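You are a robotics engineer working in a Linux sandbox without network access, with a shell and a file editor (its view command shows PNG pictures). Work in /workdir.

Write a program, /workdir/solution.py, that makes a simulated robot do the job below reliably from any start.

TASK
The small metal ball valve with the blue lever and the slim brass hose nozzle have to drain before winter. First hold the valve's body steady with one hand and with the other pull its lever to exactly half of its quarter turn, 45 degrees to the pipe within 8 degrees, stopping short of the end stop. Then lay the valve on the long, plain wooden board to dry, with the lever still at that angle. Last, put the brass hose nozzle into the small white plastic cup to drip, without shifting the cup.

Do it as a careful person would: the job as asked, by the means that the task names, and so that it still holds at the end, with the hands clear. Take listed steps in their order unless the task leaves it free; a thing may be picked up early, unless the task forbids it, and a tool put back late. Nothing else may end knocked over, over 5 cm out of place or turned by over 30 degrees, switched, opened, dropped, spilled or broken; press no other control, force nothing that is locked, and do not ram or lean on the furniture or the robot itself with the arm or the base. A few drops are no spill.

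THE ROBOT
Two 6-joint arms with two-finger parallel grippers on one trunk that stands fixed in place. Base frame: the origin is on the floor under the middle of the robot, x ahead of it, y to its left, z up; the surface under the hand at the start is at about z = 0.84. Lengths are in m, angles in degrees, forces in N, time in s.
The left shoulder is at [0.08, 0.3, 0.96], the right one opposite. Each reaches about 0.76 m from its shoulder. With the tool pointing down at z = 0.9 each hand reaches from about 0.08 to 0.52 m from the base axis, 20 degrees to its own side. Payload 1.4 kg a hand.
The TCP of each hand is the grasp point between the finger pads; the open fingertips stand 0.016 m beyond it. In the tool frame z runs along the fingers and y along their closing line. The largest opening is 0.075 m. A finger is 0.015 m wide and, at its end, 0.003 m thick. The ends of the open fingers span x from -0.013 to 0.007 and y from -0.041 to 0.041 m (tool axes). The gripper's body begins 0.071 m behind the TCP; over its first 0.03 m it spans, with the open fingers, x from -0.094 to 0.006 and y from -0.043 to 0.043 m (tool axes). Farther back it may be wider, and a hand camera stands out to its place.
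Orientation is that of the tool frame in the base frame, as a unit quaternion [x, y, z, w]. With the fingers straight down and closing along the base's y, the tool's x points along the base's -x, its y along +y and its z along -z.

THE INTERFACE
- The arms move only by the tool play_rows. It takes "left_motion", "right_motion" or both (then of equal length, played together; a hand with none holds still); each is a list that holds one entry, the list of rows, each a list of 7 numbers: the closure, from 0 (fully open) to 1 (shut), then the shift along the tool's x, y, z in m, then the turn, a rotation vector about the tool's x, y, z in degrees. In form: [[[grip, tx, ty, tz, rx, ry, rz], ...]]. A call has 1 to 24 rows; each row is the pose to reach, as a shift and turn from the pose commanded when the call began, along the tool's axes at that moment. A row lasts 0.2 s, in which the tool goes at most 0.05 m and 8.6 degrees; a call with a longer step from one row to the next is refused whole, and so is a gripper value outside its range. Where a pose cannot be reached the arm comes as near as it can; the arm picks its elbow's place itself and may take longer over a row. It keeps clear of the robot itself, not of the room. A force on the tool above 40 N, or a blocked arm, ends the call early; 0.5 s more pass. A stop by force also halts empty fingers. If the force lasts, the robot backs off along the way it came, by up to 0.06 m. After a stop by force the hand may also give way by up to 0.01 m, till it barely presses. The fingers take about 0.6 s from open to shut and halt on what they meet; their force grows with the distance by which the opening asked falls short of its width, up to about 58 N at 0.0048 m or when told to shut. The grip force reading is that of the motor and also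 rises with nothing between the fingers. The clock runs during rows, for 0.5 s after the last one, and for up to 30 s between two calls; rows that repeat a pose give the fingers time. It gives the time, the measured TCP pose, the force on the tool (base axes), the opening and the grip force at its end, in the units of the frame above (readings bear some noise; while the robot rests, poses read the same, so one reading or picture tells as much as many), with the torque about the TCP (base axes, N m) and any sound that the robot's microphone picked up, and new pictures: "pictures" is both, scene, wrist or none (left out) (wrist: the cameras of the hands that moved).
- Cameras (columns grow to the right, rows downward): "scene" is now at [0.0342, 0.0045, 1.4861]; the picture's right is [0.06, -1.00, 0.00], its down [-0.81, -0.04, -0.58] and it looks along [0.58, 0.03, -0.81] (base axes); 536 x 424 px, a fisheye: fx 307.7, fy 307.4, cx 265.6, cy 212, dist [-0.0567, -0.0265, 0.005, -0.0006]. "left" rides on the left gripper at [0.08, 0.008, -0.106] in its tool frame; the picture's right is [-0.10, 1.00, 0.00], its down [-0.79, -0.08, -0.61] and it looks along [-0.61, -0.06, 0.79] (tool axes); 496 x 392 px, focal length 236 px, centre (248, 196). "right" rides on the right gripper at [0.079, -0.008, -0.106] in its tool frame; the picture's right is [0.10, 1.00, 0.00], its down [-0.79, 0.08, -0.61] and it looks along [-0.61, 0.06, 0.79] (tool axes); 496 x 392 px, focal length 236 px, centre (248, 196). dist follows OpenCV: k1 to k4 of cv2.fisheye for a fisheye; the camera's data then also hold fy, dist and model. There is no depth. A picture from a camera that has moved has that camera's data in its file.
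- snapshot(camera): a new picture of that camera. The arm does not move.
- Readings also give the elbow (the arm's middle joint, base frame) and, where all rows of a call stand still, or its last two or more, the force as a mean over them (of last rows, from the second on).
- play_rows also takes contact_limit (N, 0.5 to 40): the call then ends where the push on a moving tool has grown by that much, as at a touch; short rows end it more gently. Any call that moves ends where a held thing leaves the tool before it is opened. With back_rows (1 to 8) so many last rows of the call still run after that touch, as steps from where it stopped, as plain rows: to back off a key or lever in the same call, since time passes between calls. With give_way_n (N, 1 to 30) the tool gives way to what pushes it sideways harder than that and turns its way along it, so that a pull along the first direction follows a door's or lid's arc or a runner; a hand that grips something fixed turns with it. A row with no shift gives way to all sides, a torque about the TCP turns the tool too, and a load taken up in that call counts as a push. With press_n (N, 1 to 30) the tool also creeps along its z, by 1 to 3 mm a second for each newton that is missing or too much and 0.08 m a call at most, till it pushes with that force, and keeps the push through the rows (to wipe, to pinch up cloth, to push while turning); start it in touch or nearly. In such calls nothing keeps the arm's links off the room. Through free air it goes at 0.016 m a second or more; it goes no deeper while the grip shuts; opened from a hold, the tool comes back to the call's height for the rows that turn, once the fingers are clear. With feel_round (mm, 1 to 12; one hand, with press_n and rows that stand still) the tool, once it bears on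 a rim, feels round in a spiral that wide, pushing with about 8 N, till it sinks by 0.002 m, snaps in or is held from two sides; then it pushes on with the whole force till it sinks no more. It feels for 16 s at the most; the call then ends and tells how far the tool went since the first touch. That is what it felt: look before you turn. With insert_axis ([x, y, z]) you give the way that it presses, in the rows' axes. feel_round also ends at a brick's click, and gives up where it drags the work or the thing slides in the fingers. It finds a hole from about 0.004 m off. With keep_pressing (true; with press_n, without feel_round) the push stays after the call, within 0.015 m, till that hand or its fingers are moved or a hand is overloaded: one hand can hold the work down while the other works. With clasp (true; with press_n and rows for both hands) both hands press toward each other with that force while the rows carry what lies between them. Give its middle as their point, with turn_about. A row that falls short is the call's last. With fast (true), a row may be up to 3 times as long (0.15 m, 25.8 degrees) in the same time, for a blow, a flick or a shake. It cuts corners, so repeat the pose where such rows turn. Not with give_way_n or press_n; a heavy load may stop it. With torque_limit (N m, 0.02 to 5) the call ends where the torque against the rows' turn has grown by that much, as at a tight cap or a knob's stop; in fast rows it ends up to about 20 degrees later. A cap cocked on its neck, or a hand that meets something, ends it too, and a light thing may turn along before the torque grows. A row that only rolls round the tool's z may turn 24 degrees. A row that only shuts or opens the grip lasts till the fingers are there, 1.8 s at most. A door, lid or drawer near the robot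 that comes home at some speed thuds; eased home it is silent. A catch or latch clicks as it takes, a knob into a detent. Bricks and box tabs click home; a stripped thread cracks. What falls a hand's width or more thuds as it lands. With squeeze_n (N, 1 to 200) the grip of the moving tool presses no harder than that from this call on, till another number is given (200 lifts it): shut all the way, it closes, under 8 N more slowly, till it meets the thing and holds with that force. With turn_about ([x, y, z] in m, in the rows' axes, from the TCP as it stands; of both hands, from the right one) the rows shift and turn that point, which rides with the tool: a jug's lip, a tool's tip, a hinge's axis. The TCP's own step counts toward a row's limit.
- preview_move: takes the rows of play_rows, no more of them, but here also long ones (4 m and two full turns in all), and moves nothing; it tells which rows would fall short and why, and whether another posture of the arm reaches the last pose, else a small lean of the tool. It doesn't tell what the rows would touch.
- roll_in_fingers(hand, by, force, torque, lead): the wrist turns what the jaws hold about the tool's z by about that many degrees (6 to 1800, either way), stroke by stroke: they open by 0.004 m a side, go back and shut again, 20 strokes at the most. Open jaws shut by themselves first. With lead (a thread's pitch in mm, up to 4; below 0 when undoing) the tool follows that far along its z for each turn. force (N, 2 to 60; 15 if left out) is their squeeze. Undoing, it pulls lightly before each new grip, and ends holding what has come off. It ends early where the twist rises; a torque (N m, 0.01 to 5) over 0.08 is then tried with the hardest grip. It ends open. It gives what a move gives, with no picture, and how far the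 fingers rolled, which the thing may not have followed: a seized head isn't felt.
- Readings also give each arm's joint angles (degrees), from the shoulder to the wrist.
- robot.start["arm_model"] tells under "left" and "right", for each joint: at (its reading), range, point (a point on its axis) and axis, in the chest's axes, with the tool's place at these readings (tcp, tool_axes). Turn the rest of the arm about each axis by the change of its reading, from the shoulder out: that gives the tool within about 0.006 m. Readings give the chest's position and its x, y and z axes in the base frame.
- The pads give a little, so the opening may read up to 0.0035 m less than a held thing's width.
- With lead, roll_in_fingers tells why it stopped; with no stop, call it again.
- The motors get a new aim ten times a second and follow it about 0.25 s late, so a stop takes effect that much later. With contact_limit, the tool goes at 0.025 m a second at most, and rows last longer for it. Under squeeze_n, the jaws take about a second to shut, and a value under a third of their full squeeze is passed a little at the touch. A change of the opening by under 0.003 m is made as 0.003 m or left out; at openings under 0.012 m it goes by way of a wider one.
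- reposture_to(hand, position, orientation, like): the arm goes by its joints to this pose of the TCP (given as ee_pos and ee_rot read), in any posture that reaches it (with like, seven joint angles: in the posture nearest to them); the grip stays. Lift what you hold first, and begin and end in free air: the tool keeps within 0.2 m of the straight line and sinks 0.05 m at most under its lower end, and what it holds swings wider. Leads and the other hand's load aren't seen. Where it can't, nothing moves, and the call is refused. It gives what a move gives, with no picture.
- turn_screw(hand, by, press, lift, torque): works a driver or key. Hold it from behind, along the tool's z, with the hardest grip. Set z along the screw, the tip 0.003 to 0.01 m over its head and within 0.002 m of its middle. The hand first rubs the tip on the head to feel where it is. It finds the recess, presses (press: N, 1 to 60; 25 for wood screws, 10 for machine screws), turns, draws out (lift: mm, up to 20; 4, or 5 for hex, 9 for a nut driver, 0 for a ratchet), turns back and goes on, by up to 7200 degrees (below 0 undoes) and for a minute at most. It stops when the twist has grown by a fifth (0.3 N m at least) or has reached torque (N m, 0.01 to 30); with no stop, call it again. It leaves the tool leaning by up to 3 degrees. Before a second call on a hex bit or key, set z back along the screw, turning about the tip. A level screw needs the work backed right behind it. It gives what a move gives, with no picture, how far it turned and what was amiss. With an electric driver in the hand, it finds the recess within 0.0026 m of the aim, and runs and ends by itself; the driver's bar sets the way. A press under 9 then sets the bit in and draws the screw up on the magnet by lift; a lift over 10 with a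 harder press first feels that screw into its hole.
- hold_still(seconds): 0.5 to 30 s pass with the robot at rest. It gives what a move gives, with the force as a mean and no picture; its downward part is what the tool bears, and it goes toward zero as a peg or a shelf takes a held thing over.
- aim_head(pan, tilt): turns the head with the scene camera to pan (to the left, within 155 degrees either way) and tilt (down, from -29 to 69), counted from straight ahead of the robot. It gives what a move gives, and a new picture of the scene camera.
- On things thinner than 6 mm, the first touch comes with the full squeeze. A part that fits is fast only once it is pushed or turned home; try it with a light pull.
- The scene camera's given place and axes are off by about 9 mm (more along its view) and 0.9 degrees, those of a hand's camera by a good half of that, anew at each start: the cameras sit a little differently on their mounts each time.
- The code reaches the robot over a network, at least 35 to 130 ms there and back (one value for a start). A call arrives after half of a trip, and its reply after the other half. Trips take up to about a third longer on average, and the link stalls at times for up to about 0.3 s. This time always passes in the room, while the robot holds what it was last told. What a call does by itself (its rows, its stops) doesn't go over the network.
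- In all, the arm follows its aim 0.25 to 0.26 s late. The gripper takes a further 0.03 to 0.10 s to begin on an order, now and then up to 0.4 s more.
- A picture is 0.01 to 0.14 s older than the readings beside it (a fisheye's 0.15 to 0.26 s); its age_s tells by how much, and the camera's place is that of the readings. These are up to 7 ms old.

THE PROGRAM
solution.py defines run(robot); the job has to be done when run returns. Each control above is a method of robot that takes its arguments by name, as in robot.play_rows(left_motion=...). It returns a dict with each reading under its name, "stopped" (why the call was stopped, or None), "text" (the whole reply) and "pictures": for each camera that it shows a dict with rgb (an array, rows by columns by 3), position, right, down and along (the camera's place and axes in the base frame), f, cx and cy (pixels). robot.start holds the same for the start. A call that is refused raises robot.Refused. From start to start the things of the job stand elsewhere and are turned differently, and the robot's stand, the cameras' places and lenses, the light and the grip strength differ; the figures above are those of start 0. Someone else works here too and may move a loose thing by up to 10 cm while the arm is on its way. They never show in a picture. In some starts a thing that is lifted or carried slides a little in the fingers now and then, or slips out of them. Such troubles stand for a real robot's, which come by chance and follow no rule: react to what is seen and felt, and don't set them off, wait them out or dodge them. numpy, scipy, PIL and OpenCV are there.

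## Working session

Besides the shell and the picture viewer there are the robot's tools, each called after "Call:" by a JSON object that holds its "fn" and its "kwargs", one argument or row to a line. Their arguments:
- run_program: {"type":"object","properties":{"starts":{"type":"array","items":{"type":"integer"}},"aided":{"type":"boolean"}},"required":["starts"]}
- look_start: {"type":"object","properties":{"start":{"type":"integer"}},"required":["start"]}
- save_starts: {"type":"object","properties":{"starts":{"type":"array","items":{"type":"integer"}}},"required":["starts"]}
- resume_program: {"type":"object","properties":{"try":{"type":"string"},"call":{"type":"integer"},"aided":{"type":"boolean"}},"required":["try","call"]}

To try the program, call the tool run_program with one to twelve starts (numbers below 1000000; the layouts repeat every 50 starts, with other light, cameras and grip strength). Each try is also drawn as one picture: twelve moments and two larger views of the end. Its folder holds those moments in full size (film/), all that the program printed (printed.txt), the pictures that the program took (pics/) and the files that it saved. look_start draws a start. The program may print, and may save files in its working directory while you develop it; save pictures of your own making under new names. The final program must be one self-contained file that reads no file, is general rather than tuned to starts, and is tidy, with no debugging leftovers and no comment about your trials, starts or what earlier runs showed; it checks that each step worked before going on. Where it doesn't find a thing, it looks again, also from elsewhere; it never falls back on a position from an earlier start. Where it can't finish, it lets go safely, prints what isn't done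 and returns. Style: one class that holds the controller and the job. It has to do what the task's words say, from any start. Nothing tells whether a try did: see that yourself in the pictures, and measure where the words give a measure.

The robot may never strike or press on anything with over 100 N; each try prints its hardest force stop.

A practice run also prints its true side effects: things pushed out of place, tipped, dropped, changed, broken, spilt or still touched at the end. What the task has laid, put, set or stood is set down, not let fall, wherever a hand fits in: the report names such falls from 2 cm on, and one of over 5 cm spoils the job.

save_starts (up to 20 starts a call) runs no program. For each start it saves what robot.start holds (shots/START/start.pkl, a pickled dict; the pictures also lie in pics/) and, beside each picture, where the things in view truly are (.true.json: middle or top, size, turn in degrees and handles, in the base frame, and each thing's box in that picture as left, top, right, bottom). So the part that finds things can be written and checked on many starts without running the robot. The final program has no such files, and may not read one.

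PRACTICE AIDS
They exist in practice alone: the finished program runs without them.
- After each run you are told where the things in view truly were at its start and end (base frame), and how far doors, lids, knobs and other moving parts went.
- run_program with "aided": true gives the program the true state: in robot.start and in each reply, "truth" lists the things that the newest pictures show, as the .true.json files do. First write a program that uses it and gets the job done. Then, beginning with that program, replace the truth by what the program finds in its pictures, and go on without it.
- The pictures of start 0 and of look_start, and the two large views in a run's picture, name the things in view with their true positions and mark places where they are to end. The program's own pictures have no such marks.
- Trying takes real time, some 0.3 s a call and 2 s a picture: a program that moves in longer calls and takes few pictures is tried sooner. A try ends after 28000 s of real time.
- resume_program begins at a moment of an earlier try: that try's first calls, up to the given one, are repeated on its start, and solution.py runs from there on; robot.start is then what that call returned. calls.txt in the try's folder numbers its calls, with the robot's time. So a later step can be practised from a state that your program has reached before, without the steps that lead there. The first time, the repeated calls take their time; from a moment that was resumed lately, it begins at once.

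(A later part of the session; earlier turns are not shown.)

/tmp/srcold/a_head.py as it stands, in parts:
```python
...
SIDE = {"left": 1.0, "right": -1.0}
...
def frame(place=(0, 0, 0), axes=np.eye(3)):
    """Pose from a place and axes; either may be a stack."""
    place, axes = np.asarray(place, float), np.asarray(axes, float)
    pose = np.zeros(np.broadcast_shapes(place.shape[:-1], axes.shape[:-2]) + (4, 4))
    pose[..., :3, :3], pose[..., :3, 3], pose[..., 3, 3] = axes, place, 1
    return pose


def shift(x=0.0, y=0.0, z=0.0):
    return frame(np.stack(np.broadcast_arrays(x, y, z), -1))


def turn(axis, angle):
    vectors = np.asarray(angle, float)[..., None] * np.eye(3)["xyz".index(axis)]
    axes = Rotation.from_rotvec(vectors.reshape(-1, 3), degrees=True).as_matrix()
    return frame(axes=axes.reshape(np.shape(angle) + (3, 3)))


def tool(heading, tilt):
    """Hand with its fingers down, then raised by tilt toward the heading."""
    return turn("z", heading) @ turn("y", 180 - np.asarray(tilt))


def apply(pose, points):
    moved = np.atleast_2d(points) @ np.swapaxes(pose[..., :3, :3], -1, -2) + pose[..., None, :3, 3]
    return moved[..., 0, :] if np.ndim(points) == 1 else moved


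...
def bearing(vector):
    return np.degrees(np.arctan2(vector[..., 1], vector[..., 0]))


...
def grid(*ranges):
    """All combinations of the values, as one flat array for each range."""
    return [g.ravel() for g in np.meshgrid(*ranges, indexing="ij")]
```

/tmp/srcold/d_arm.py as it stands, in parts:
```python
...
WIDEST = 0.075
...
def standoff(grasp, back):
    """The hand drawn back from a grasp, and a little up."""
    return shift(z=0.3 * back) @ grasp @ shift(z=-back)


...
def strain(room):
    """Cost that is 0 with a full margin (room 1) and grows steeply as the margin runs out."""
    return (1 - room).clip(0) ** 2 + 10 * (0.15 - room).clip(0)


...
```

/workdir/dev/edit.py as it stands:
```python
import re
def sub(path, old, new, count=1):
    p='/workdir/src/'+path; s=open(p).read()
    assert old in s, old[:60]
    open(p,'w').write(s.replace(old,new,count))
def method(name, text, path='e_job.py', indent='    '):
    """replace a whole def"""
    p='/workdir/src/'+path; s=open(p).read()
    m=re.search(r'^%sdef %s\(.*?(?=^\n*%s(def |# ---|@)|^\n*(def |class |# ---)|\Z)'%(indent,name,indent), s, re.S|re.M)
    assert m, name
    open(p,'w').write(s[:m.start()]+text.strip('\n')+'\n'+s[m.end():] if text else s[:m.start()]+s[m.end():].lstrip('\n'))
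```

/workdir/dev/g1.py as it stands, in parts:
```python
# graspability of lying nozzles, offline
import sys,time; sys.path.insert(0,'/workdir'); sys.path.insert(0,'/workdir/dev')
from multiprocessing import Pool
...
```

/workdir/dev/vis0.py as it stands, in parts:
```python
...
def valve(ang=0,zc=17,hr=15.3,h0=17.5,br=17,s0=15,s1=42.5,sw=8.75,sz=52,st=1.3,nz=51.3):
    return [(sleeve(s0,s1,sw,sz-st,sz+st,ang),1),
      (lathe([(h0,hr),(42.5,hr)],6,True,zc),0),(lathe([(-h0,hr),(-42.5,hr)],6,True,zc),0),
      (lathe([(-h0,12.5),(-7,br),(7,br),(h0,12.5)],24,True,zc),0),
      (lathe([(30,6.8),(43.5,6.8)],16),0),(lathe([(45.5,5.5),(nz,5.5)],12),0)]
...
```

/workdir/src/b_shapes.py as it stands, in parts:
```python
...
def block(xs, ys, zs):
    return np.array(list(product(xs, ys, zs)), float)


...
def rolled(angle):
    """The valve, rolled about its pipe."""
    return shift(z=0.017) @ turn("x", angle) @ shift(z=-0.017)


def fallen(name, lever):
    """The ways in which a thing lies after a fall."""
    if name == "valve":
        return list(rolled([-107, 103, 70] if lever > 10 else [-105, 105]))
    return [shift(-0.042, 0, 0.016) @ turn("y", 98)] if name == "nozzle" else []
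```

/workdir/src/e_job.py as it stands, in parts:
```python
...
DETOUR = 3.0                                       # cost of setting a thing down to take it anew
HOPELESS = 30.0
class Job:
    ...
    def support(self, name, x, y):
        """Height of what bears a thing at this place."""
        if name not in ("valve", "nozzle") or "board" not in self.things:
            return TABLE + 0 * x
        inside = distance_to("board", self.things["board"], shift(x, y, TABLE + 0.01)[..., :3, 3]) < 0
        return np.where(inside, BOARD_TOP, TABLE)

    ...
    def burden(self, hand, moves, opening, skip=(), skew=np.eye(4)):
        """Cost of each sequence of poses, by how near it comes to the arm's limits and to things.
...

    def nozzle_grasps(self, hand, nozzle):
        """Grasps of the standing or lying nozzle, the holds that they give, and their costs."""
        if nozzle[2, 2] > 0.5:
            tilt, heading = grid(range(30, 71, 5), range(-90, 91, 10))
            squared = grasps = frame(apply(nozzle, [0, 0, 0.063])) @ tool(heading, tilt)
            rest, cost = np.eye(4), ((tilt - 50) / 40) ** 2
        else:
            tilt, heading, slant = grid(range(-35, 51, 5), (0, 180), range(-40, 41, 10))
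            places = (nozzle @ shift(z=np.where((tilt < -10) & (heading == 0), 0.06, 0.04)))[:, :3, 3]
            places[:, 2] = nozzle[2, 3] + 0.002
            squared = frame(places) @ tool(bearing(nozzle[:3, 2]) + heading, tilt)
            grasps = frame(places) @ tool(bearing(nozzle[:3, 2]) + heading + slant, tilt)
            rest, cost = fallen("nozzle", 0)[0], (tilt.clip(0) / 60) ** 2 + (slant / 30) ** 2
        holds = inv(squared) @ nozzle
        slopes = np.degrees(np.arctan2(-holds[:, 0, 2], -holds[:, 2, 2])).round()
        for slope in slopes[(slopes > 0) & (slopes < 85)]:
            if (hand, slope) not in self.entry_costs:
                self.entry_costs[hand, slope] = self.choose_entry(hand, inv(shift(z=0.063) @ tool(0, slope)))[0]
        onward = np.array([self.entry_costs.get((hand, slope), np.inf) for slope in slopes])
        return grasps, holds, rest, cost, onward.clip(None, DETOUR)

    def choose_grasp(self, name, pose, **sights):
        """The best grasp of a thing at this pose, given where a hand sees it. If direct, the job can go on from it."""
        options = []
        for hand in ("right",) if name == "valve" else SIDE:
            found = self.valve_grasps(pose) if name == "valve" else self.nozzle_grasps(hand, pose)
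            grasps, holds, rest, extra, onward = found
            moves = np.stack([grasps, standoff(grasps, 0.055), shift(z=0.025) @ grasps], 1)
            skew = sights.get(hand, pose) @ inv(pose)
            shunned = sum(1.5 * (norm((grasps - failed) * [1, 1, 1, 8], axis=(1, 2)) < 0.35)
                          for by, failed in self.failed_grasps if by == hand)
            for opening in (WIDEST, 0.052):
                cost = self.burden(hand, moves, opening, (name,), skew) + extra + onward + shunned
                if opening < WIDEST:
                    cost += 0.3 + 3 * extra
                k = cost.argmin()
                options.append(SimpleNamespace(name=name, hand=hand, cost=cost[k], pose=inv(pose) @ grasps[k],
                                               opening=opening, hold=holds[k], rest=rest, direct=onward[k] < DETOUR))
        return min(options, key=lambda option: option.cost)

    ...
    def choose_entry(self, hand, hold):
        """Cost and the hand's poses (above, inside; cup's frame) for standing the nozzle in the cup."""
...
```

```bash
cd /workdir && cat > /tmp/ed5.py <<'EOF'
import sys; sys.path.insert(0,'/workdir/dev')
from edit import *
method('nozzle_grasps','''
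    def nozzle_grasps(self, hand, nozzle):
        """Grasps of the standing or lying nozzle, the holds that they give, and their costs."""
        if nozzle[2, 2] > 0.5:
            along, tilt, heading = grid([0.063], range(30, 71, 5), range(-90, 91, 10))
            squared = grasps = nozzle @ shift(z=along) @ inv(frame(axes=nozzle[:3, :3])) @ tool(heading, tilt)
            rest, cost = np.eye(4), ((tilt - 50) / 40) ** 2
        else:
            along, tilt, heading, slant, bank = grid((0.009, 0.025, 0.04, 0.058), range(-35, 56, 10), (0, 180),
                                                     range(-45, 46, 15), (-24, -12, 0, 12, 24))
            places = (nozzle @ shift(z=along))[:, :3, 3] * [1, 1, 0] + [0, 0, nozzle[2, 3] + 0.002]
            places = frame(places) @ turn("z", bearing(nozzle[:3, 2])) @ turn("x", bank) @ shift(z=abs(bank) / 5000)
            squared, grasps = places @ tool(heading, tilt), places @ tool(heading + slant, tilt)
            rest = fallen("nozzle", 0)[0]
            cost = (tilt.clip(0) / 60) ** 2 + (slant / 35) ** 2 + (bank / 24) ** 2 + ((along - 0.035) / 0.04) ** 2
        holds = inv(squared) @ nozzle
        slopes = np.degrees(np.arctan2(-holds[:, 0, 2], -holds[:, 2, 2])).round() * (along > 0.05)
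        for slope in slopes[(slopes > 0) & (slopes < 85)]:
            if (hand, slope) not in self.entry_costs:
                self.entry_costs[hand, slope] = self.choose_entry(hand, inv(shift(z=0.063) @ tool(0, slope)))[0]
        onward = np.array([self.entry_costs.get((hand, slope), np.inf) for slope in slopes])
        return grasps, holds, rest, cost, onward.clip(None, DETOUR)
''')
sub('e_job.py','''            squared = grasps = nozzle @ shift(z=along) @ inv(frame(axes=nozzle[:3, :3])) @ tool(heading, tilt)''','''            squared = grasps = frame(nozzle[:3, 3]) @ shift(z=along) @ tool(heading, tilt)''')
EOF
python3 /tmp/ed5.py; export OMP_NUM_THREADS=1 OPENBLAS_NUM_THREADS=1; python3 dev/g1.py 0 2>/dev/null;  sed -i 's/for opening in (WIDEST, 0.052):/for opening in (WIDEST, 0.052, 0.04):/; s/cost += 0.3 + 3 \* extra/cost += (0.3 + (3 if name == "valve" else 0.5) * extra) * (WIDEST - opening) \/ 0.023/' src/e_job.py; python3 dev/g1.py 30 2>/dev/null
```

```text
[(3, np.int64(9)), (4, np.int64(43)), (5, np.int64(68)), (6, np.int64(78)), (8, np.int64(91)), (12, np.int64(94)), (30, np.int64(99))]
0 s17 0.60 0.09 b143 R0.58 cup101 :: 4.0 l - h-20 t37 o75 cl14 z24 bank12 spare33 room53 0.2s
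1 s18 0.61 0.15 b130 R0.57 cup51 :: 6.8 l D h1 t17 o75 cl3 z56 bank-17 spare32 room25 0.1s
2 s19 0.38 -0.05 b155 R0.41 cup262 :: 3.7 r - h-40 t5 o75 cl20 z9 bank-0 spare82 room28 0.5s
3 s21 0.61 0.15 b106 R0.57 cup74 :: 4.2 l - h-50 t28 o75 cl11 z39 bank12 spare24 room37 0.1s
4 s23 0.53 0.05 b150 R0.53 cup104 :: 3.9 l - h-30 t25 o75 cl10 z39 bank0 spare43 room44 0.2s
5 s24 0.65 -0.13 b-30 R0.61 cup313 :: 4.0 r - h-13 t37 o75 cl15 z24 bank12 spare25 room48 0.1s
6 s12 0.67 0.12 b75 R0.64 cup69 :: 6.4 l - h9 t34 o75 cl10 z8 bank21 spare15 room9 0.1s
7 s9 0.63 -0.01 b-70 R0.64 cup179 :: 4.8 l - h-55 t45 o75 cl13 z9 bank0 spare22 room45 0.1s
8 s17 0.53 0.10 b160 R0.51 cup99 :: 3.8 l - h4 t28 o75 cl15 z39 bank12 spare61 room47 0.2s

[(3, np.int64(10)), (4, np.int64(43)), (5, np.int64(68)), (6, np.int64(78)), (8, np.int64(92)), (12, np.int64(96)), (30, np.int64(99))]
0 s17 0.60 0.09 b143 R0.58 cup101 :: 4.0 l - h-20 t37 o75 cl14 z24 bank12 spare33 room53 0.2s
1 s18 0.61 0.15 b130 R0.57 cup51 :: 6.8 l D h1 t17 o75 cl3 z56 bank-17 spare32 room25 0.2s
2 s19 0.38 -0.05 b155 R0.41 cup262 :: 3.6 r - h-25 t5 o52 cl18 z24 bank-0 spare85 room30 0.7s
3 s21 0.61 0.15 b106 R0.57 cup74 :: 4.2 l - h-50 t28 o75 cl11 z39 bank12 spare24 room37 0.2s
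4 s23 0.53 0.05 b150 R0.53 cup104 :: 3.7 l - h-30 t25 o52 cl20 z39 bank0 spare43 room44 0.3s
5 s24 0.65 -0.13 b-30 R0.61 cup313 :: 4.0 r - h-13 t37 o75 cl15 z24 bank12 spare25 room48 0.1s
6 s12 0.67 0.12 b75 R0.64 cup69 :: 6.4 l - h9 t34 o75 cl10 z8 bank21 spare15 room9 0.1s
7 s9 0.63 -0.01 b-70 R0.64 cup179 :: 4.8 l - h-55 t45 o75 cl13 z9 bank0 spare22 room45 0.1s
8 s17 0.53 0.10 b160 R0.51 cup99 :: 3.7 l - h-20 t25 o52 cl20 z39 bank-0 spare64 room49 0.3s

68 s18 0.70 0.16 b225 R0.65 cup131 :: 14.6 l - h-15 t54 o75 cl-3 z8 bank-17 spare30 room51 0.1s
42 s42 0.59 0.09 b170 R0.57 cup45 :: 13.0 l - h-7 t38 o75 cl-2 z8 bank-21 spare38 room56 0.2s
66 s16 0.64 0.06 b191 R0.63 cup54 :: 12.3 l - h-44 t44 o75 cl-2 z39 bank-8 spare17 room41 0.1s
90 s40 0.70 0.05 b282 R0.68 cup90 :: 9.2 l - h-27 t51 o52 cl3 z38 bank21 spare13 room37 0.1s
25 s25 0.69 0.13 b201 R0.65 cup64 :: 9.2 l D h-13 t29 o52 cl4 z56 bank23 spare22 room-2 0.1s
29 s29 0.51 0.01 b95 R0.53 cup134 :: 9.1 l - h-95 t44 o75 cl2 z38 bank-23 spare17 room29 0.4s
54 s4 0.67 -0.00 b346 R0.68 cup77 :: 8.9 r - h36 t51 o40 cl7 z38 bank21 spare11 room35 0.1s
75 s25 0.65 0.17 b276 R0.61 cup53 :: 7.9 l - h-4 t21 o75 cl4 z38 bank17 spare17 room5 0.1s
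63 s13 0.69 0.14 b119 R0.65 cup58 :: 7.5 l - h-39 t50 o75 cl3 z8 bank24 spare17 room41 0.1s
10 s10 0.66 0.02 b218 R0.66 cup67 :: 7.2 l D h8 t42 o40 cl2 z56 bank24 spare9 room12 0.1s
91 s41 0.61 0.09 b105 R0.59 cup57 :: 7.0 r - h55 t51 o75 cl4 z8 bank-21 spare26 room48 0.2s
51 s1 0.57 0.06 b119 R0.56 cup45 :: 6.9 r - h65 t44 o75 cl6 z8 bank-8 spare23 room46 0.3s
39 s39 0.50 0.12 b111 R0.48 cup144 :: 6.8 l - h-49 t18 o75 cl5 z8 bank-8 spare38 room34 0.4s
27 s27 0.63 -0.02 b129 R0.63 cup79 :: 6.4 r - h-2 t38 o75 cl5 z56 bank23 spare17 room41 0.1s
41 s41 0.64 0.02 b351 R0.64 cup94 :: 6.3 l - h-51 t42 o75 cl4 z8 bank-10 spare26 room48 0.2s
87 s37 0.59 0.02 b136 R0.60 cup56 :: 6.2 l - h-14 t42 o75 cl7 z8 bank24 spare16 room40 0.2s
14 s14 0.61 0.03 b23 R0.61 cup174 :: 6.1 r - h45 t50 o75 cl9 z56 bank24 spare15 room39 0.2s
81 s31 0.56 0.09 b12 R0.54 cup58 :: 6.1 l - h-33 t25 o75 cl10 z57 bank0 spare21 room37 0.3s
94 s44 0.64 0.03 b182 R0.64 cup121 :: 6.0 l - h-28 t45 o75 cl11 z24 bank-0 spare11 room35 0.1s
18 s18 0.65 0.11 b198 R0.62 cup75 :: 5.9 l - h-31 t38 o75 cl5 z56 bank-23 spare31 room52 0.1s
13 s13 0.66 0.13 b293 R0.62 cup77 :: 5.8 l - h-37 t42 o75 cl6 z56 bank24 spare27 room49 0.2s
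48 s48 0.65 0.08 b110 R0.63 cup80 :: 5.7 l - h-21 t38 o75 cl7 z56 bank23 spare28 room49 0.1s
16 s16 0.59 0.04 b125 R0.59 cup60 :: 5.6 l - h-25 t42 o75 cl9 z8 bank24 spare36 room55 0.2s
56 s6 0.56 -0.00 b261 R0.58 cup94 :: 5.5 r - h51 t35 o75 cl5 z24 bank-0 spare24 room47 0.3s
69 s19 0.62 0.04 b186 R0.62 cup121 :: 5.4 l - h-36 t42 o75 cl7 z39 bank-10 spare27 room49 0.2s
93 s43 0.64 0.07 b295 R0.62 cup77 :: 5.4 l - h-34 t42 o75 cl10 z56 bank24 spare29 room51 0.1s
36 s36 0.65 0.13 b112 R0.62 cup74 :: 5.3 l - h-27 t34 o75 cl9 z38 bank24 spare19 room43 0.1s
17 s17 0.66 0.10 b133 R0.63 cup119 :: 5.2 l - h-17 t45 o75 cl10 z24 bank0 spare20 room44 0.1s
60 s10 0.64 0.15 b40 R0.59 cup75 :: 5.0 l - h7 t29 o75 cl10 z38 bank-23 spare30 room44 0.2s
96 s46 0.54 0.14 b32 R0.50 cup86 :: 5.0 l - h32 t35 o75 cl5 z57 bank0 spare68 room48 0.3s
```

```bash
cd /workdir && cat > /tmp/ed6.py <<'EOF'
import sys; sys.path.insert(0,'/workdir/dev')
from edit import *
method('valve_grasps','''
    def valve_grasps(self, valve, opening):
        """Grasps of the valve's hexagons, the holds once the jaws have squared it up, and their costs."""
        roll = np.degrees(np.arctan2(valve[2, 1], valve[2, 2]))
        flat = np.clip(60 * round(roll / 60), -120, 60)
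        bank = np.clip(roll - flat, -30, 30)
        end, slant, tilt = grid((-1, 1), range(-35, 36, 5), range(16, 53, 4))
        places = shift(0.031 * end, 0, 0.021 + abs(bank) / 6000)
        grasps = valve @ rolled(bank - roll) @ places @ tool(90 + 90 * end + slant, tilt)
        holds = inv(rolled(-flat) @ places @ tool(90 + 90 * end, tilt))
        cost = (slant / 30) ** 4 + abs(slant) / 100 + ((tilt - 38) / 40) ** 2
        if opening < WIDEST:
            cost = 4 * cost + 0.3
        if self.lever > 10:  # the lever stands in the way of these
            cost += HOPELESS * ((end > 0) | (abs(slant) > 20))
        return grasps, holds, rolled(flat), cost, np.where(end < 0, 0, DETOUR)
''')
method('nozzle_grasps','''
    def nozzle_grasps(self, hand, nozzle, opening):
        """Grasps of the standing or lying nozzle, the holds that they give, and their costs."""
        if nozzle[2, 2] > 0.5:
            along, tilt, heading = grid([0.063], range(30, 71, 5), range(-90, 91, 10))
            squared = grasps = frame(nozzle[:3, 3]) @ shift(z=along) @ tool(heading, tilt)
            rest, cost = np.eye(4), ((tilt - 50) / 40) ** 2 + 15 * (WIDEST - opening)
        else:
            along, tilt, heading, slant, bank = grid((0.009, 0.025, 0.04, 0.058), range(-35, 56, 10), (0, 180),
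                                                     range(-45, 46, 15), range(-24, 25, 8))
            axis = (nozzle @ shift(z=along))[:, :3, 3]
            banked = frame(axis) @ turn("z", bearing(nozzle[:3, 2])) @ turn("x", bank)
            tips = block((-0.013, 0.007), (-opening / 2 - 0.003, opening / 2 + 0.003), [0.016])
            turned = tool(heading + slant, tilt)
            rise = self.support("nozzle", *axis.T[:2]) + 0.001 - apply(banked @ turned, tips)[..., 2].min(-1)
            raised = banked @ shift(z=rise / np.cos(np.radians(bank)))
            squared, grasps, rest = raised @ tool(heading, tilt), raised @ turned, fallen("nozzle", 0)[0]
            bite = -apply(inv(banked) @ grasps, tips)[..., 2].min(-1)
            width = np.where(along < 0.02, 0.029, 0.022) / np.cos(np.radians(slant)) + abs(slant) / 2500
            cost = ((tilt.clip(0) / 60) ** 2 + (slant / 35) ** 2 + ((along - 0.035) / 0.05) ** 2
                    + 3 * strain(bite / 0.008 - 0.1) + 2 * strain((opening - width) / 0.03))
        holds = inv(squared) @ nozzle
        slopes = np.degrees(np.arctan2(-holds[:, 0, 2], -holds[:, 2, 2])).round() * (along > 0.05)
        for slope in slopes[(slopes > 0) & (slopes < 85)]:
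            if (hand, slope) not in self.entry_costs:
                self.entry_costs[hand, slope] = self.choose_entry(hand, inv(shift(z=0.063) @ tool(0, slope)))[0]
        onward = np.array([self.entry_costs.get((hand, slope), np.inf) for slope in slopes])
        return grasps, holds, rest, cost, onward.clip(None, DETOUR)
''')
method('choose_grasp','''
    def choose_grasp(self, name, pose, **sights):
        """The best grasp of a thing at this pose, given where a hand sees it. If direct, the job can go on from it."""
        options = []
        choices = product(["right"], (WIDEST, 0.052)) if name == "valve" else product(SIDE, (WIDEST, 0.052, 0.04))
        for hand, opening in choices:
            found = self.valve_grasps(pose, opening) if name == "valve" else self.nozzle_grasps(hand, pose, opening)
            grasps, holds, rest, cost, onward = found
            moves = np.stack([grasps, standoff(grasps, 0.055), shift(z=0.025) @ grasps], 1)
            cost += onward + self.burden(hand, moves, opening, (name,), sights.get(hand, pose) @ inv(pose))
            cost += sum(1.5 * (norm((grasps - failed) * [1, 1, 1, 8], axis=(1, 2)) < 0.35)
                        for by, failed in self.failed_grasps if by == hand)
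            k = cost.argmin()
            options.append(SimpleNamespace(name=name, hand=hand, cost=cost[k], pose=inv(pose) @ grasps[k],
                                           opening=opening, hold=holds[k], rest=rest, direct=onward[k] < DETOUR))
        return min(options, key=lambda option: option.cost)
''')
EOF
python3 /tmp/ed6.py; export OMP_NUM_THREADS=1 OPENBLAS_NUM_THREADS=1; python3 dev/g1.py 30 2>/dev/null
```

```text
[(3, np.int64(6)), (4, np.int64(46)), (5, np.int64(64)), (6, np.int64(74)), (8, np.int64(89)), (12, np.int64(95)), (30, np.int64(99))]
0 s17 0.60 0.09 b143 R0.58 cup101 :: 3.8 l - h-12 t38 o52 cl21 z24 bank8 spare32 room53 0.4s
1 s18 0.61 0.15 b130 R0.57 cup51 :: 10.3 l - h11 t38 o75 cl1 z7 bank11 spare16 room41 0.3s
2 s19 0.38 -0.05 b155 R0.41 cup262 :: 3.2 r - h97 t9 o52 cl20 z24 bank8 spare90 room32 1.2s
3 s21 0.61 0.15 b106 R0.57 cup74 :: 4.8 l - h-44 t28 o52 cl11 z24 bank8 spare15 room36 0.4s
4 s23 0.53 0.05 b150 R0.53 cup104 :: 3.3 l - h-30 t25 o52 cl20 z39 bank0 spare43 room44 0.6s
5 s24 0.65 -0.13 b-30 R0.61 cup313 :: 3.8 r - h-5 t38 o52 cl21 z24 bank8 spare31 room52 0.3s
6 s12 0.67 0.12 b75 R0.64 cup69 :: 7.8 l - h18 t42 o52 cl10 z7 bank21 spare24 room10 0.2s
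7 s9 0.63 -0.01 b-70 R0.64 cup179 :: 4.5 l - h-48 t48 o75 cl12 z8 bank8 spare43 room59 0.3s
8 s17 0.53 0.10 b160 R0.51 cup99 :: 3.3 l - h-20 t25 o52 cl20 z39 bank-0 spare64 room49 0.6s

75 s25 0.65 0.17 b276 R0.61 cup53 :: 16.1 l - h-38 t45 o40 cl-2 z56 bank14 spare50 room63 0.3s
25 s25 0.69 0.13 b201 R0.65 cup64 :: 15.0 l - h-9 t45 o52 cl-5 z57 bank0 spare22 room45 0.2s
42 s42 0.59 0.09 b170 R0.57 cup45 :: 13.6 l - h-7 t38 o52 cl-1 z7 bank-21 spare37 room56 0.4s
90 s40 0.70 0.05 b282 R0.68 cup90 :: 12.0 l - h-27 t51 o40 cl3 z38 bank21 spare16 room40 0.1s
10 s10 0.66 0.02 b218 R0.66 cup67 :: 11.3 r - h35 t52 o40 cl1 z38 bank15 spare13 room38 0.2s
54 s4 0.67 -0.00 b346 R0.68 cup77 :: 9.7 r - h26 t47 o40 cl2 z23 bank23 spare16 room40 0.2s
66 s16 0.64 0.06 b191 R0.63 cup54 :: 9.4 l - h-35 t45 o75 cl2 z23 bank-14 spare15 room39 0.2s
29 s29 0.51 0.01 b95 R0.53 cup134 :: 9.2 l - h-86 t43 o75 cl2 z7 bank-15 spare27 room41 0.7s
68 s18 0.70 0.16 b225 R0.65 cup131 :: 8.8 l - h-4 t51 o75 cl2 z8 bank-6 spare17 room41 0.2s
93 s43 0.64 0.07 b295 R0.62 cup77 :: 7.6 l - h-24 t34 o40 cl3 z23 bank24 spare26 room48 0.2s
14 s14 0.61 0.03 b23 R0.61 cup174 :: 7.4 r - h63 t47 o52 cl4 z7 bank23 spare23 room46 0.4s
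48 s48 0.65 0.08 b110 R0.63 cup80 :: 7.0 l - h-14 t47 o75 cl8 z8 bank11 spare21 room44 0.2s
51 s1 0.57 0.06 b119 R0.56 cup45 :: 6.9 r - h63 t47 o75 cl7 z8 bank-11 spare40 room57 0.4s
27 s27 0.63 -0.02 b129 R0.63 cup79 :: 6.8 r - h6 t47 o75 cl8 z8 bank11 spare33 room53 0.3s
63 s13 0.69 0.14 b119 R0.65 cup58 :: 6.7 l - h-39 t50 o40 cl7 z8 bank24 spare18 room42 0.2s
60 s10 0.64 0.15 b40 R0.59 cup75 :: 6.5 l - h-13 t25 o40 cl9 z23 bank-23 spare26 room40 0.3s
33 s33 0.61 0.01 b307 R0.62 cup79 :: 6.4 r - h70 t47 o75 cl15 z23 bank-11 spare23 room46 0.3s
87 s37 0.59 0.02 b136 R0.60 cup56 :: 6.3 l - h-14 t42 o40 cl10 z7 bank24 spare15 room40 0.3s
18 s18 0.65 0.11 b198 R0.62 cup75 :: 6.2 l - h-12 t35 o75 cl4 z57 bank0 spare17 room42 0.3s
91 s41 0.61 0.09 b105 R0.59 cup57 :: 6.2 l - h-34 t34 o40 cl6 z7 bank24 spare28 room50 0.2s
81 s31 0.56 0.09 b12 R0.54 cup58 :: 6.1 l - h-33 t25 o75 cl11 z57 bank0 spare21 room37 0.4s
69 s19 0.62 0.04 b186 R0.62 cup121 :: 6.1 r - h43 t49 o75 cl7 z38 bank7 spare22 room45 0.3s
13 s13 0.66 0.13 b293 R0.62 cup77 :: 6.0 l - h-33 t42 o40 cl5 z23 bank15 spare41 room58 0.3s
39 s39 0.50 0.12 b111 R0.48 cup144 :: 5.8 l - h-90 t38 o40 cl5 z8 bank-16 spare35 room30 0.8s
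94 s44 0.64 0.03 b182 R0.64 cup121 :: 5.6 l - h-35 t49 o75 cl6 z24 bank-7 spare24 room47 0.2s
41 s41 0.64 0.02 b351 R0.64 cup94 :: 5.5 r - h30 t40 o75 cl12 z8 bank7 spare13 room37 0.3s
56 s6 0.56 -0.00 b261 R0.58 cup94 :: 5.5 r - h51 t35 o75 cl5 z24 bank-0 spare24 room47 0.5s
78 s28 0.60 0.09 b262 R0.58 cup87 :: 5.4 l - h-20 t24 o40 cl18 z23 bank24 spare38 room43 0.4s
17 s17 0.66 0.10 b133 R0.63 cup119 :: 5.2 l - h-17 t45 o75 cl10 z24 bank0 spare20 room44 0.2s
16 s16 0.59 0.04 b125 R0.59 cup60 :: 5.2 l - h-33 t38 o52 cl8 z8 bank16 spare21 room45 0.4s
```

```bash
cd /workdir && ls && wc -l src/*.py && cat dev/build.sh && cat src/a_head.py src/b_shapes.py
```

```text
dev
pics
runs
shots
solution.py
src
start0
tab.py
truth.py
   74 src/a_head.py
   70 src/b_shapes.py
  205 src/c_vision.py
  101 src/d_arm.py
  813 src/e_job.py
 1263 total
#!/bin/bash
# dev/build.sh [debug file]
cd /workdir; cat src/a_head.py src/b_shapes.py src/c_vision.py src/d_arm.py src/e_job.py "$@" > solution.py
"""Half-close a ball valve, lay it on the board, and stand the hose nozzle in the cup.

Poses are 4 x 4 matrices in metres and angles are degrees; shapes are drawn in millimetres.
Things are found by fitting the outlines of their shapes to the pictures: the head camera
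tells roughly where they stand, and the hand cameras guide the last centimetres.
"""
from contextlib import suppress
from functools import lru_cache
from itertools import product
from types import SimpleNamespace

import cv2
import numpy as np
from numpy.linalg import inv, norm
from scipy import ndimage
from scipy.linalg import null_space
from scipy.spatial import ConvexHull
from scipy.spatial.transform import Rotation

TABLE = 0.84
BOARD_TOP = TABLE + 0.02
SIDE = {"left": 1.0, "right": -1.0}


# ---------------------------------------------------------------- poses

def frame(place=(0, 0, 0), axes=np.eye(3)):
    """Pose from a place and axes; either may be a stack."""
    place, axes = np.asarray(place, float), np.asarray(axes, float)
    pose = np.zeros(np.broadcast_shapes(place.shape[:-1], axes.shape[:-2]) + (4, 4))
    pose[..., :3, :3], pose[..., :3, 3], pose[..., 3, 3] = axes, place, 1
    return pose


def shift(x=0.0, y=0.0, z=0.0):
    return frame(np.stack(np.broadcast_arrays(x, y, z), -1))


def turn(axis, angle):
    vectors = np.asarray(angle, float)[..., None] * np.eye(3)["xyz".index(axis)]
    axes = Rotation.from_rotvec(vectors.reshape(-1, 3), degrees=True).as_matrix()
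    return frame(axes=axes.reshape(np.shape(angle) + (3, 3)))


def tool(heading, tilt):
    """Hand with its fingers down, then raised by tilt toward the heading."""
    return turn("z", heading) @ turn("y", 180 - np.asarray(tilt))


def apply(pose, points):
    moved = np.atleast_2d(points) @ np.swapaxes(pose[..., :3, :3], -1, -2) + pose[..., None, :3, 3]
    return moved[..., 0, :] if np.ndim(points) == 1 else moved


def rotation_vector(pose):
    return Rotation.from_matrix(pose[:3, :3]).as_rotvec(degrees=True)


def from_vectors(place, rotation):
    return frame(place, Rotation.from_rotvec(rotation, degrees=True).as_matrix())


def bearing(vector):
    return np.degrees(np.arctan2(vector[..., 1], vector[..., 0]))


def wrap(angle):
    return (angle + 180) % 360 - 180


def grid(*ranges):
    """All combinations of the values, as one flat array for each range."""
    return [g.ravel() for g in np.meshgrid(*ranges, indexing="ij")]


# ---------------------------------------------------------------- shapes

ROUND = ("cup", "nozzle")


def lathe(*profile, sides=24):
    """Corners of a turned part from (height, radius) pairs."""
    angles = np.arange(sides) * 2 * np.pi / sides
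    return np.array([[r * np.cos(a), r * np.sin(a), z] for z, r in profile for a in angles])


def block(xs, ys, zs):
    return np.array(list(product(xs, ys, zs)), float)


def convex_parts(name, lever):
    """Convex parts of a thing, its foot at the origin. The first part bears its colour."""
    if name == "board":
        return [block((-110, 110), (-50, 50), (0, 20))]
    if name == "nozzle":
        return [lathe((15, 10.1), (56, 11.6), (70, 10.9), (85, 4.3)), lathe((0, 14.2), (16, 14.2))]
    if name == "cup":
        return [lathe((0, 35), (60, 36)), lathe((60, 38.7), (66, 38.7)), lathe((65.9, 32), (66.1, 32))]
    arc = np.radians(np.arange(-90, 91, 15))
    edge = [(14.3, -8), (14.3, 8), *zip(34 + 8 * np.cos(arc), 8 * np.sin(arc))]
    sleeve = np.array([[x, y, z] for x, y in edge for z in (49.2, 51.6)])
    pipe = [lathe((17.5, 15.3), (42.5, 15.3), sides=6), lathe((-17.5, 15.3), (-42.5, 15.3), sides=6),
            lathe((-17.5, 12.5), (-7, 17), (7, 17), (17.5, 12.5)), lathe((-42.6, 7.8), (42.6, 7.8), sides=16)]
    return [apply(turn("z", -lever), sleeve), *(part[:, ::-1] + [0, 0, 17] for part in pipe),
            lathe((30, 6.8), (43.5, 6.8), sides=16), lathe((45.5, 5.5), (51.3, 5.5), sides=12)]


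@lru_cache(maxsize=None)
def shape(name, lever=0):
    """Points along all edges of a thing, with what is needed to tell which of them show."""
    parts, rows, planes = convex_parts(name, lever), [], []
    for number, corners in enumerate(parts):
        hull = ConvexHull(corners)
        normals = hull.equations[:, :3]
        planes.append(np.unique(hull.equations.round(5), axis=0) * [1, 1, 1, 0.001])
        for face, side in product(range(len(normals)), range(3)):
            other = hull.neighbors[face, side]
            if other > face and normals[face] @ normals[other] < 0.9995:
                a, b = corners[np.delete(hull.simplices[face], side)]
                length = norm(b - a)
                count = max(1, round(length / (6 if name == "board" else 2.5)))
                rows += [[*(a + (k + 0.5) / count * (b - a)) / 1000, *(b - a) / length,
                          *normals[face], *normals[other], length / count, number] for k in range(count)]
    rows, corners = np.array(rows), np.vstack(parts) / 1000
    coloured = rows[rows[:, 13] == 0, :3]
    core = (coloured[::len(coloured) // 16] + coloured.mean(0)) / 2
    if name == "board":
        core = block(np.linspace(-95, 95, 9), (-36, -12, 12, 36), (20,)) / 1000
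    return dict(name=name, points=rows[:, :3], along=rows[:, 3:6], normals=(rows[:, 6:9], rows[:, 9:12]),
                length=rows[:, 12], coloured=rows[:, 13] == 0, planes=planes, core=core,
                corners=corners, middle=(corners.min(0) + corners.max(0)) / 2,
                size=norm(corners.max(0) - corners.min(0)))


def rolled(angle):
    """The valve, rolled about its pipe."""
    return shift(z=0.017) @ turn("x", angle) @ shift(z=-0.017)


def fallen(name, lever):
    """The ways in which a thing lies after a fall."""
    if name == "valve":
        return list(rolled([-107, 103, 70] if lever > 10 else [-105, 105]))
    return [shift(-0.042, 0, 0.016) @ turn("y", 98)] if name == "nozzle" else []
```

```bash
cd /workdir && cat src/c_vision.py
```

```text
# ---------------------------------------------------------------- pictures

# How far a fit may stray from its guess: along and about the base's x, y and z.
FLAT = (0.01, 0.01, 0.003, 1, 1, 10)
LOOSE = (0.015, 0.015, 0.015, 4, 4, 8)
NEAR = (0.008, 0.008, 0.008, 1.5, 1.5, 3)
TIGHT = (0.003, 0.003, 0.003, 3, 3, 3)


def camera_pose(picture):
    axes = np.column_stack([picture["right"], picture["down"], picture["along"]])
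    return frame(picture["position"], Rotation.from_matrix(axes).as_matrix())


def prepare(picture):
    """Adds the camera's pose and, for each thing, how well each pixel has its colour."""
    rgb, pose = picture["rgb"].astype(np.float32) / 255, camera_pose(picture)
    lab = cv2.cvtColor(rgb, cv2.COLOR_RGB2Lab)
    red, green, blue = cv2.split(cv2.GaussianBlur(rgb, (0, 0), 0.7))
    warmth, redness = (red - blue) / (red + blue + 0.04), (red - green) / (red + green + 0.04)
    warmth -= np.percentile(warmth[red > 0.25], 25).clip(-0.08, 0.08)
    table = block(np.linspace(0.4, 0.7, 20), np.linspace(-0.3, 0.15, 30), [TABLE])
    table = project(picture, apply(inv(pose), table))
    wood = sample(redness, table)[sample(warmth, table) > 0.04]
    redness -= np.median(wood) if len(wood) else 0
    pattern = norm(cv2.morphologyEx(cv2.blur(lab, (3, 3)), cv2.MORPH_GRADIENT, np.ones((5, 5))), axis=-1)
    board = np.minimum.reduce([(redness / 0.015 - 0.6).clip(0.52), 3.5 - redness / 0.04,
                               warmth / 0.04 - 1, 3 - pattern / 6])
    colours = dict(valve=(-warmth - 0.03) / 0.08, nozzle=(warmth - 0.4) / 0.25,
                   cup=np.minimum(2.2 - abs(warmth - 0.03) / 0.06, red / 0.15 - 1),
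                   board=cv2.morphologyEx(board, cv2.MORPH_OPEN, np.ones((5, 5))))
    colours = {name: match.clip(0, 1) for name, match in colours.items()}
    tints = dict(valve=(0, 0, -1), nozzle=(-0.25, 0.25, 1))  # how they differ from what is around them, in Lab
    brass = colours["nozzle"]
    if "dist" not in picture:  # a hand camera often sees the lever edge-on, and glare all over the nozzle
        colours["valve"] = colours["valve"].clip(0.7)
        colours["nozzle"] = ndimage.maximum_filter(cv2.blur(brass, (3, 3)), 21).clip(0, 0.78)
        del tints["nozzle"]
    return dict(picture, pose=pose, lab=lab, slopes={}, free=np.ones_like(red), tints=tints, colour=colours, brass=brass)


def only_changes(picture, earlier):
    """The picture, with the colours of the valve and the nozzle only near what has changed since."""
    now, then = (np.log(cv2.GaussianBlur(np.float32(p["rgb"]), (0, 0), 1) + 20) for p in (picture, earlier))
    here, there = (project(p, apply(inv(camera_pose(p)), [0.55, 0, TABLE])) for p in (picture, earlier))
    then = ndimage.shift(then, [*(here - there)[::-1], 0], order=1, mode="nearest")
    then += np.median((now - then)[then.min(-1) > 4.4], axis=0)
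    around = np.ones((5, 5))
    change = norm(now - now.clip(cv2.erode(then, around), cv2.dilate(then, around)), axis=-1)
    share = cv2.blur(np.float32(change > 0.15), (15, 15))
    near = ndimage.maximum_filter((share / 0.25 - 1).clip(0, 1), 21)
    return dict(picture, colour=dict(valve=near, nozzle=near * picture["colour"]["nozzle"]))


def discounted(picture, name, places):
    """The picture, with a thing's colour made weaker around places where it was sought in vain."""
    colour = picture["colour"][name]
    for place in places:
        middle = project(picture, apply(inv(picture["pose"]), place)).round().astype(int).tolist()
        colour = colour * cv2.circle(np.ones_like(colour), middle, 18, 0.5, -1)
    return dict(picture, colour={name: colour})


def project(picture, points):
    """Pixels of points that are given in the camera's frame."""
    flat = points[..., :2] / np.maximum(points[..., 2:], 1e-3)
    if "dist" in picture:
        radius = np.maximum(norm(flat, axis=-1, keepdims=True), 1e-9)
        angle = np.arctan(radius)
        flat = flat * angle * np.polyval([*picture["dist"][::-1], 1], angle ** 2) / radius
    return flat * [picture["f"], picture.get("fy", picture["f"])] + [picture["cx"] - 0.5, picture["cy"] - 0.5]


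def sample(image, pixels):
    table = pixels.reshape(-1, pixels.shape[-2], 2).astype(np.float32)
    return cv2.remap(image, table, None, cv2.INTER_LINEAR).reshape(pixels.shape[:-1] + image.shape[2:])


def outline(picture, model, pose):
    """Edge points that show at this pose (camera frame): place, pixel, outward normal, tinted, weight."""
    eye = inv(pose)[:3, 3]
    first, second = (((eye - model["points"]) * normal).sum(1) > 0 for normal in model["normals"])
    crease = (model["normals"][0] * model["normals"][1]).sum(1) < 0.7
    tinted = model["coloured"] & (model["name"] in picture["tints"])
    shown = np.flatnonzero((first != second) | (crease & first & ~tinted))
    for planes in model["planes"]:
        points = model["points"][shown]
        height = points @ planes[:, :3].T + planes[:, 3] + 0.0003
        rate = (eye - points) @ planes[:, :3].T + 1e-12
        enters = np.where(rate < 0, -height / rate, 0).max(1)
        leaves = np.where(rate >= 0, -height / rate, 1).min(1)
        shown = shown[enters >= leaves]
    points, tinted = model["points"][shown], tinted[shown]
    pixels, ahead, outside = (project(picture, apply(pose, points + 0.001 * step))
                              for step in (0, model["along"][shown], sum(model["normals"])[shown]))
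    length = norm(ahead - pixels, axis=1) + 1e-9
    normals = (ahead - pixels)[:, ::-1] * [1, -1] / length[:, None]
    normals *= np.where(((outside - pixels) * normals).sum(1) < 0, -1, 1)[:, None]
    return points, pixels, normals, tinted, length * model["length"][shown] * np.where(tinted, 2.5, 1)


def edge_evidence(picture, model, pixels, normals, tinted, blur=0.7):
    """Strength of the picture's edges across the normals, and how surely (0 to 1) they run that way."""
    if blur not in picture["slopes"]:
        smooth = cv2.GaussianBlur(picture["lab"], (0, 0), blur)
        picture["slopes"][blur] = [cv2.Sobel(smooth, -1, k, 1 - k, scale=(blur + 0.7) / 11.2) for k in (1, 0)]
    gx, gy = (sample(slope, pixels) for slope in picture["slopes"][blur])
    nx, ny = np.float32(normals[:, :1]), np.float32(normals[:, 1:])
    tint = np.float32(picture["tints"].get(model["name"], (0, 0, 0)))
    stress = np.float32((0.2, 2.25, 2.25) if model["name"] == "nozzle" else (1, 1, 1))  # hue tells brass best
    across, along = (np.where(tinted, -g @ tint, np.sqrt(g ** 2 @ stress))
                     for g in (gx * nx + gy * ny, gx * ny - gy * nx))
    across = np.maximum(across, 0) * sample(picture["free"], pixels)
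    return across, across ** 2 / (across ** 2 + 4 * along ** 2 + 9)


def match(picture, model, pose, moves=np.zeros((1, 3)), blur=0.7):
    """How well (0 to 1) the picture shows the thing at this pose (camera frame) after each move."""
    points, _, normals, tinted, weight = outline(picture, model, pose)
    if len(moves) > 1:
        every = slice(None, None, len(points) // 60 + 1)
        points, normals, tinted, weight = points[every], normals[every], tinted[every], weight[every]
    pixels = project(picture, apply(pose, points) + moves[:, None])
    seen = np.maximum(sample(picture["free"], pixels) @ weight, 0.6 * weight.sum())
    edges = edge_evidence(picture, model, pixels, normals, tinted, blur)[1] @ weight / seen
    if model["name"] == "nozzle":  # no brass should stick out of its outline
        edges *= (1 - 2 * sample(picture["brass"], pixels + (4 + 2 * blur) * normals) @ weight / seen).clip(0.1)
    core = project(picture, apply(pose, model["core"]) + moves[:, None])
    free = sample(picture["free"], core)
    colour = ((sample(picture["colour"][model["name"]], core) * free).sum(1) + 1) / (free.sum(1) + 2)
    return edges * np.minimum(1, 0.1 + colour)


def refine(picture, model, pose, prior, spread, reaches):
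    """Draws a pose (camera frame) onto the picture's edges, within a spread (base axes) about the prior."""
    axes = np.kron(np.eye(2), (picture["pose"] @ prior)[:3, :3])
    stiffness = axes.T @ np.diag(np.r_[spread[:3], np.radians(spread[3:])] ** -2) @ axes
    stiffness[5, 5] += 1e5 * (model["name"] in ROUND)
    middle = model["middle"]
    for reach in reaches:
        points, pixels, normals, tinted, weight = outline(picture, model, pose)
        steps = np.linspace(-2 * reach, 2 * reach, 25)
        strength, sure = edge_evidence(picture, model, pixels + steps[:, None, None] * normals, normals, tinted)
        peak = (strength[1:-1] >= strength[:-2]) & (strength[1:-1] > strength[2:])
        appeal = np.sqrt(strength) * sure * np.exp(-0.5 * (steps / reach) ** 2)[:, None]
        best, each = (appeal[1:-1] * peak).argmax(0) + 1, np.arange(len(points))
        low, top, high = (strength[best + k, each] for k in (-1, 0, 1))
        between = np.clip(0.5 * (low - high) / np.minimum(low - 2 * top + high, -1e-6), -0.5, 0.5)
        miss = steps[best] + (steps[1] - steps[0]) * between
        weight = weight * sure[best, each] * peak[best - 1, each] / 12
        nudges = [*np.eye(3), *(np.cross(axis, points - middle) for axis in np.eye(3))]
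        slope = np.stack([((project(picture, apply(pose, points + 1e-4 * nudge)) - pixels) * normals).sum(1)
                          for nudge in nudges], 1) * 1e4
        drift = inv(prior) @ pose
        drift = np.r_[apply(drift, middle) - middle, np.radians(rotation_vector(drift))]
        change = np.zeros(6)
        for _ in range(5):
            trust = weight / ((reach / 2) ** 2 + (miss - slope @ change) ** 2)
            change = np.linalg.solve(slope.T @ (slope * trust[:, None]) + stiffness,
                                     slope.T @ (trust * miss) - stiffness @ drift)
        pose = pose @ from_vectors(middle + change[:3], np.degrees(change[3:])) @ frame(-middle)
    return pose


def search(picture, model, poses, reach, spread, keep=6, normal=(0, 0, 1)):
    """Best match and pose (base frame) of a thing within reach of any of the poses, across a normal."""
    view = inv(picture["pose"])
    pixel = norm(apply(view @ poses[0], model["middle"])) / picture["f"]
    step = max(1.5 * pixel, model["size"] / 30)
    blur = round(max(0.7, 0.6 * step / pixel), 1)
    span = np.arange(-int(reach / step), int(reach / step) + 1) * step
    moves = np.column_stack(grid(span, span)) @ null_space([normal]).T
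    found = []
    for pose in poses:
        scores = match(picture, model, view @ pose, moves @ view[:3, :3].T, blur).reshape(len(span), -1)
        peaks = np.flatnonzero(scores == ndimage.maximum_filter(scores, 5))
        found += [(scores.flat[k], frame(moves[k]) @ pose) for k in peaks]
    reaches = np.geomspace(2.5 * blur, 1.2, 6)
    fits = [refine(picture, model, view @ pose, view @ pose, spread, reaches)
            for _, pose in sorted(found, key=lambda pair: -pair[0])[:keep]]
    score, pose = max(((match(picture, model, fit)[0], fit) for fit in fits), key=lambda pair: pair[0])
    return score, picture["pose"] @ pose


def search_table(picture, model, rests, support):
    """Best match and pose of a thing anywhere on the table, resting in one of the given ways."""
    x, y = grid(np.arange(0.35, 0.85, 0.08), np.arange(-0.4, 0.41, 0.08))
    cells = shift(x, y, support(model["name"], x, y))
    colour = ndimage.maximum_filter(cv2.blur(picture["colour"][model["name"]], (3, 3)), 45)
    likely = sample(colour, project(picture, apply(inv(picture["pose"]) @ cells, model["middle"]))) > 0.5
    poses = [cell @ rest for cell in cells[likely] for rest in rests]
    spread = FLAT if "dist" in picture else LOOSE
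    return search(picture, model, poses, 0.044, spread, keep=14) if poses else (0.0, np.eye(4))


def fit_lever(picture, pose):
    """Best match, lever angle and pose (camera frame) of a valve that is about at this pose."""
    angle = 45
    for span, step in ((51, 6), (6, 2), (2, 1)):
        angles = range(angle - span, angle + span + 1, step)
        fits = [refine(picture, shape("valve", each), pose, pose, TIGHT, (3, 2, 1.2)) for each in angles]
        scores = [match(picture, shape("valve", each), fit)[0] for each, fit in zip(angles, fits)]
        angle, pose = angles[np.argmax(scores)], fits[np.argmax(scores)]
    return max(scores), angle, pose
```

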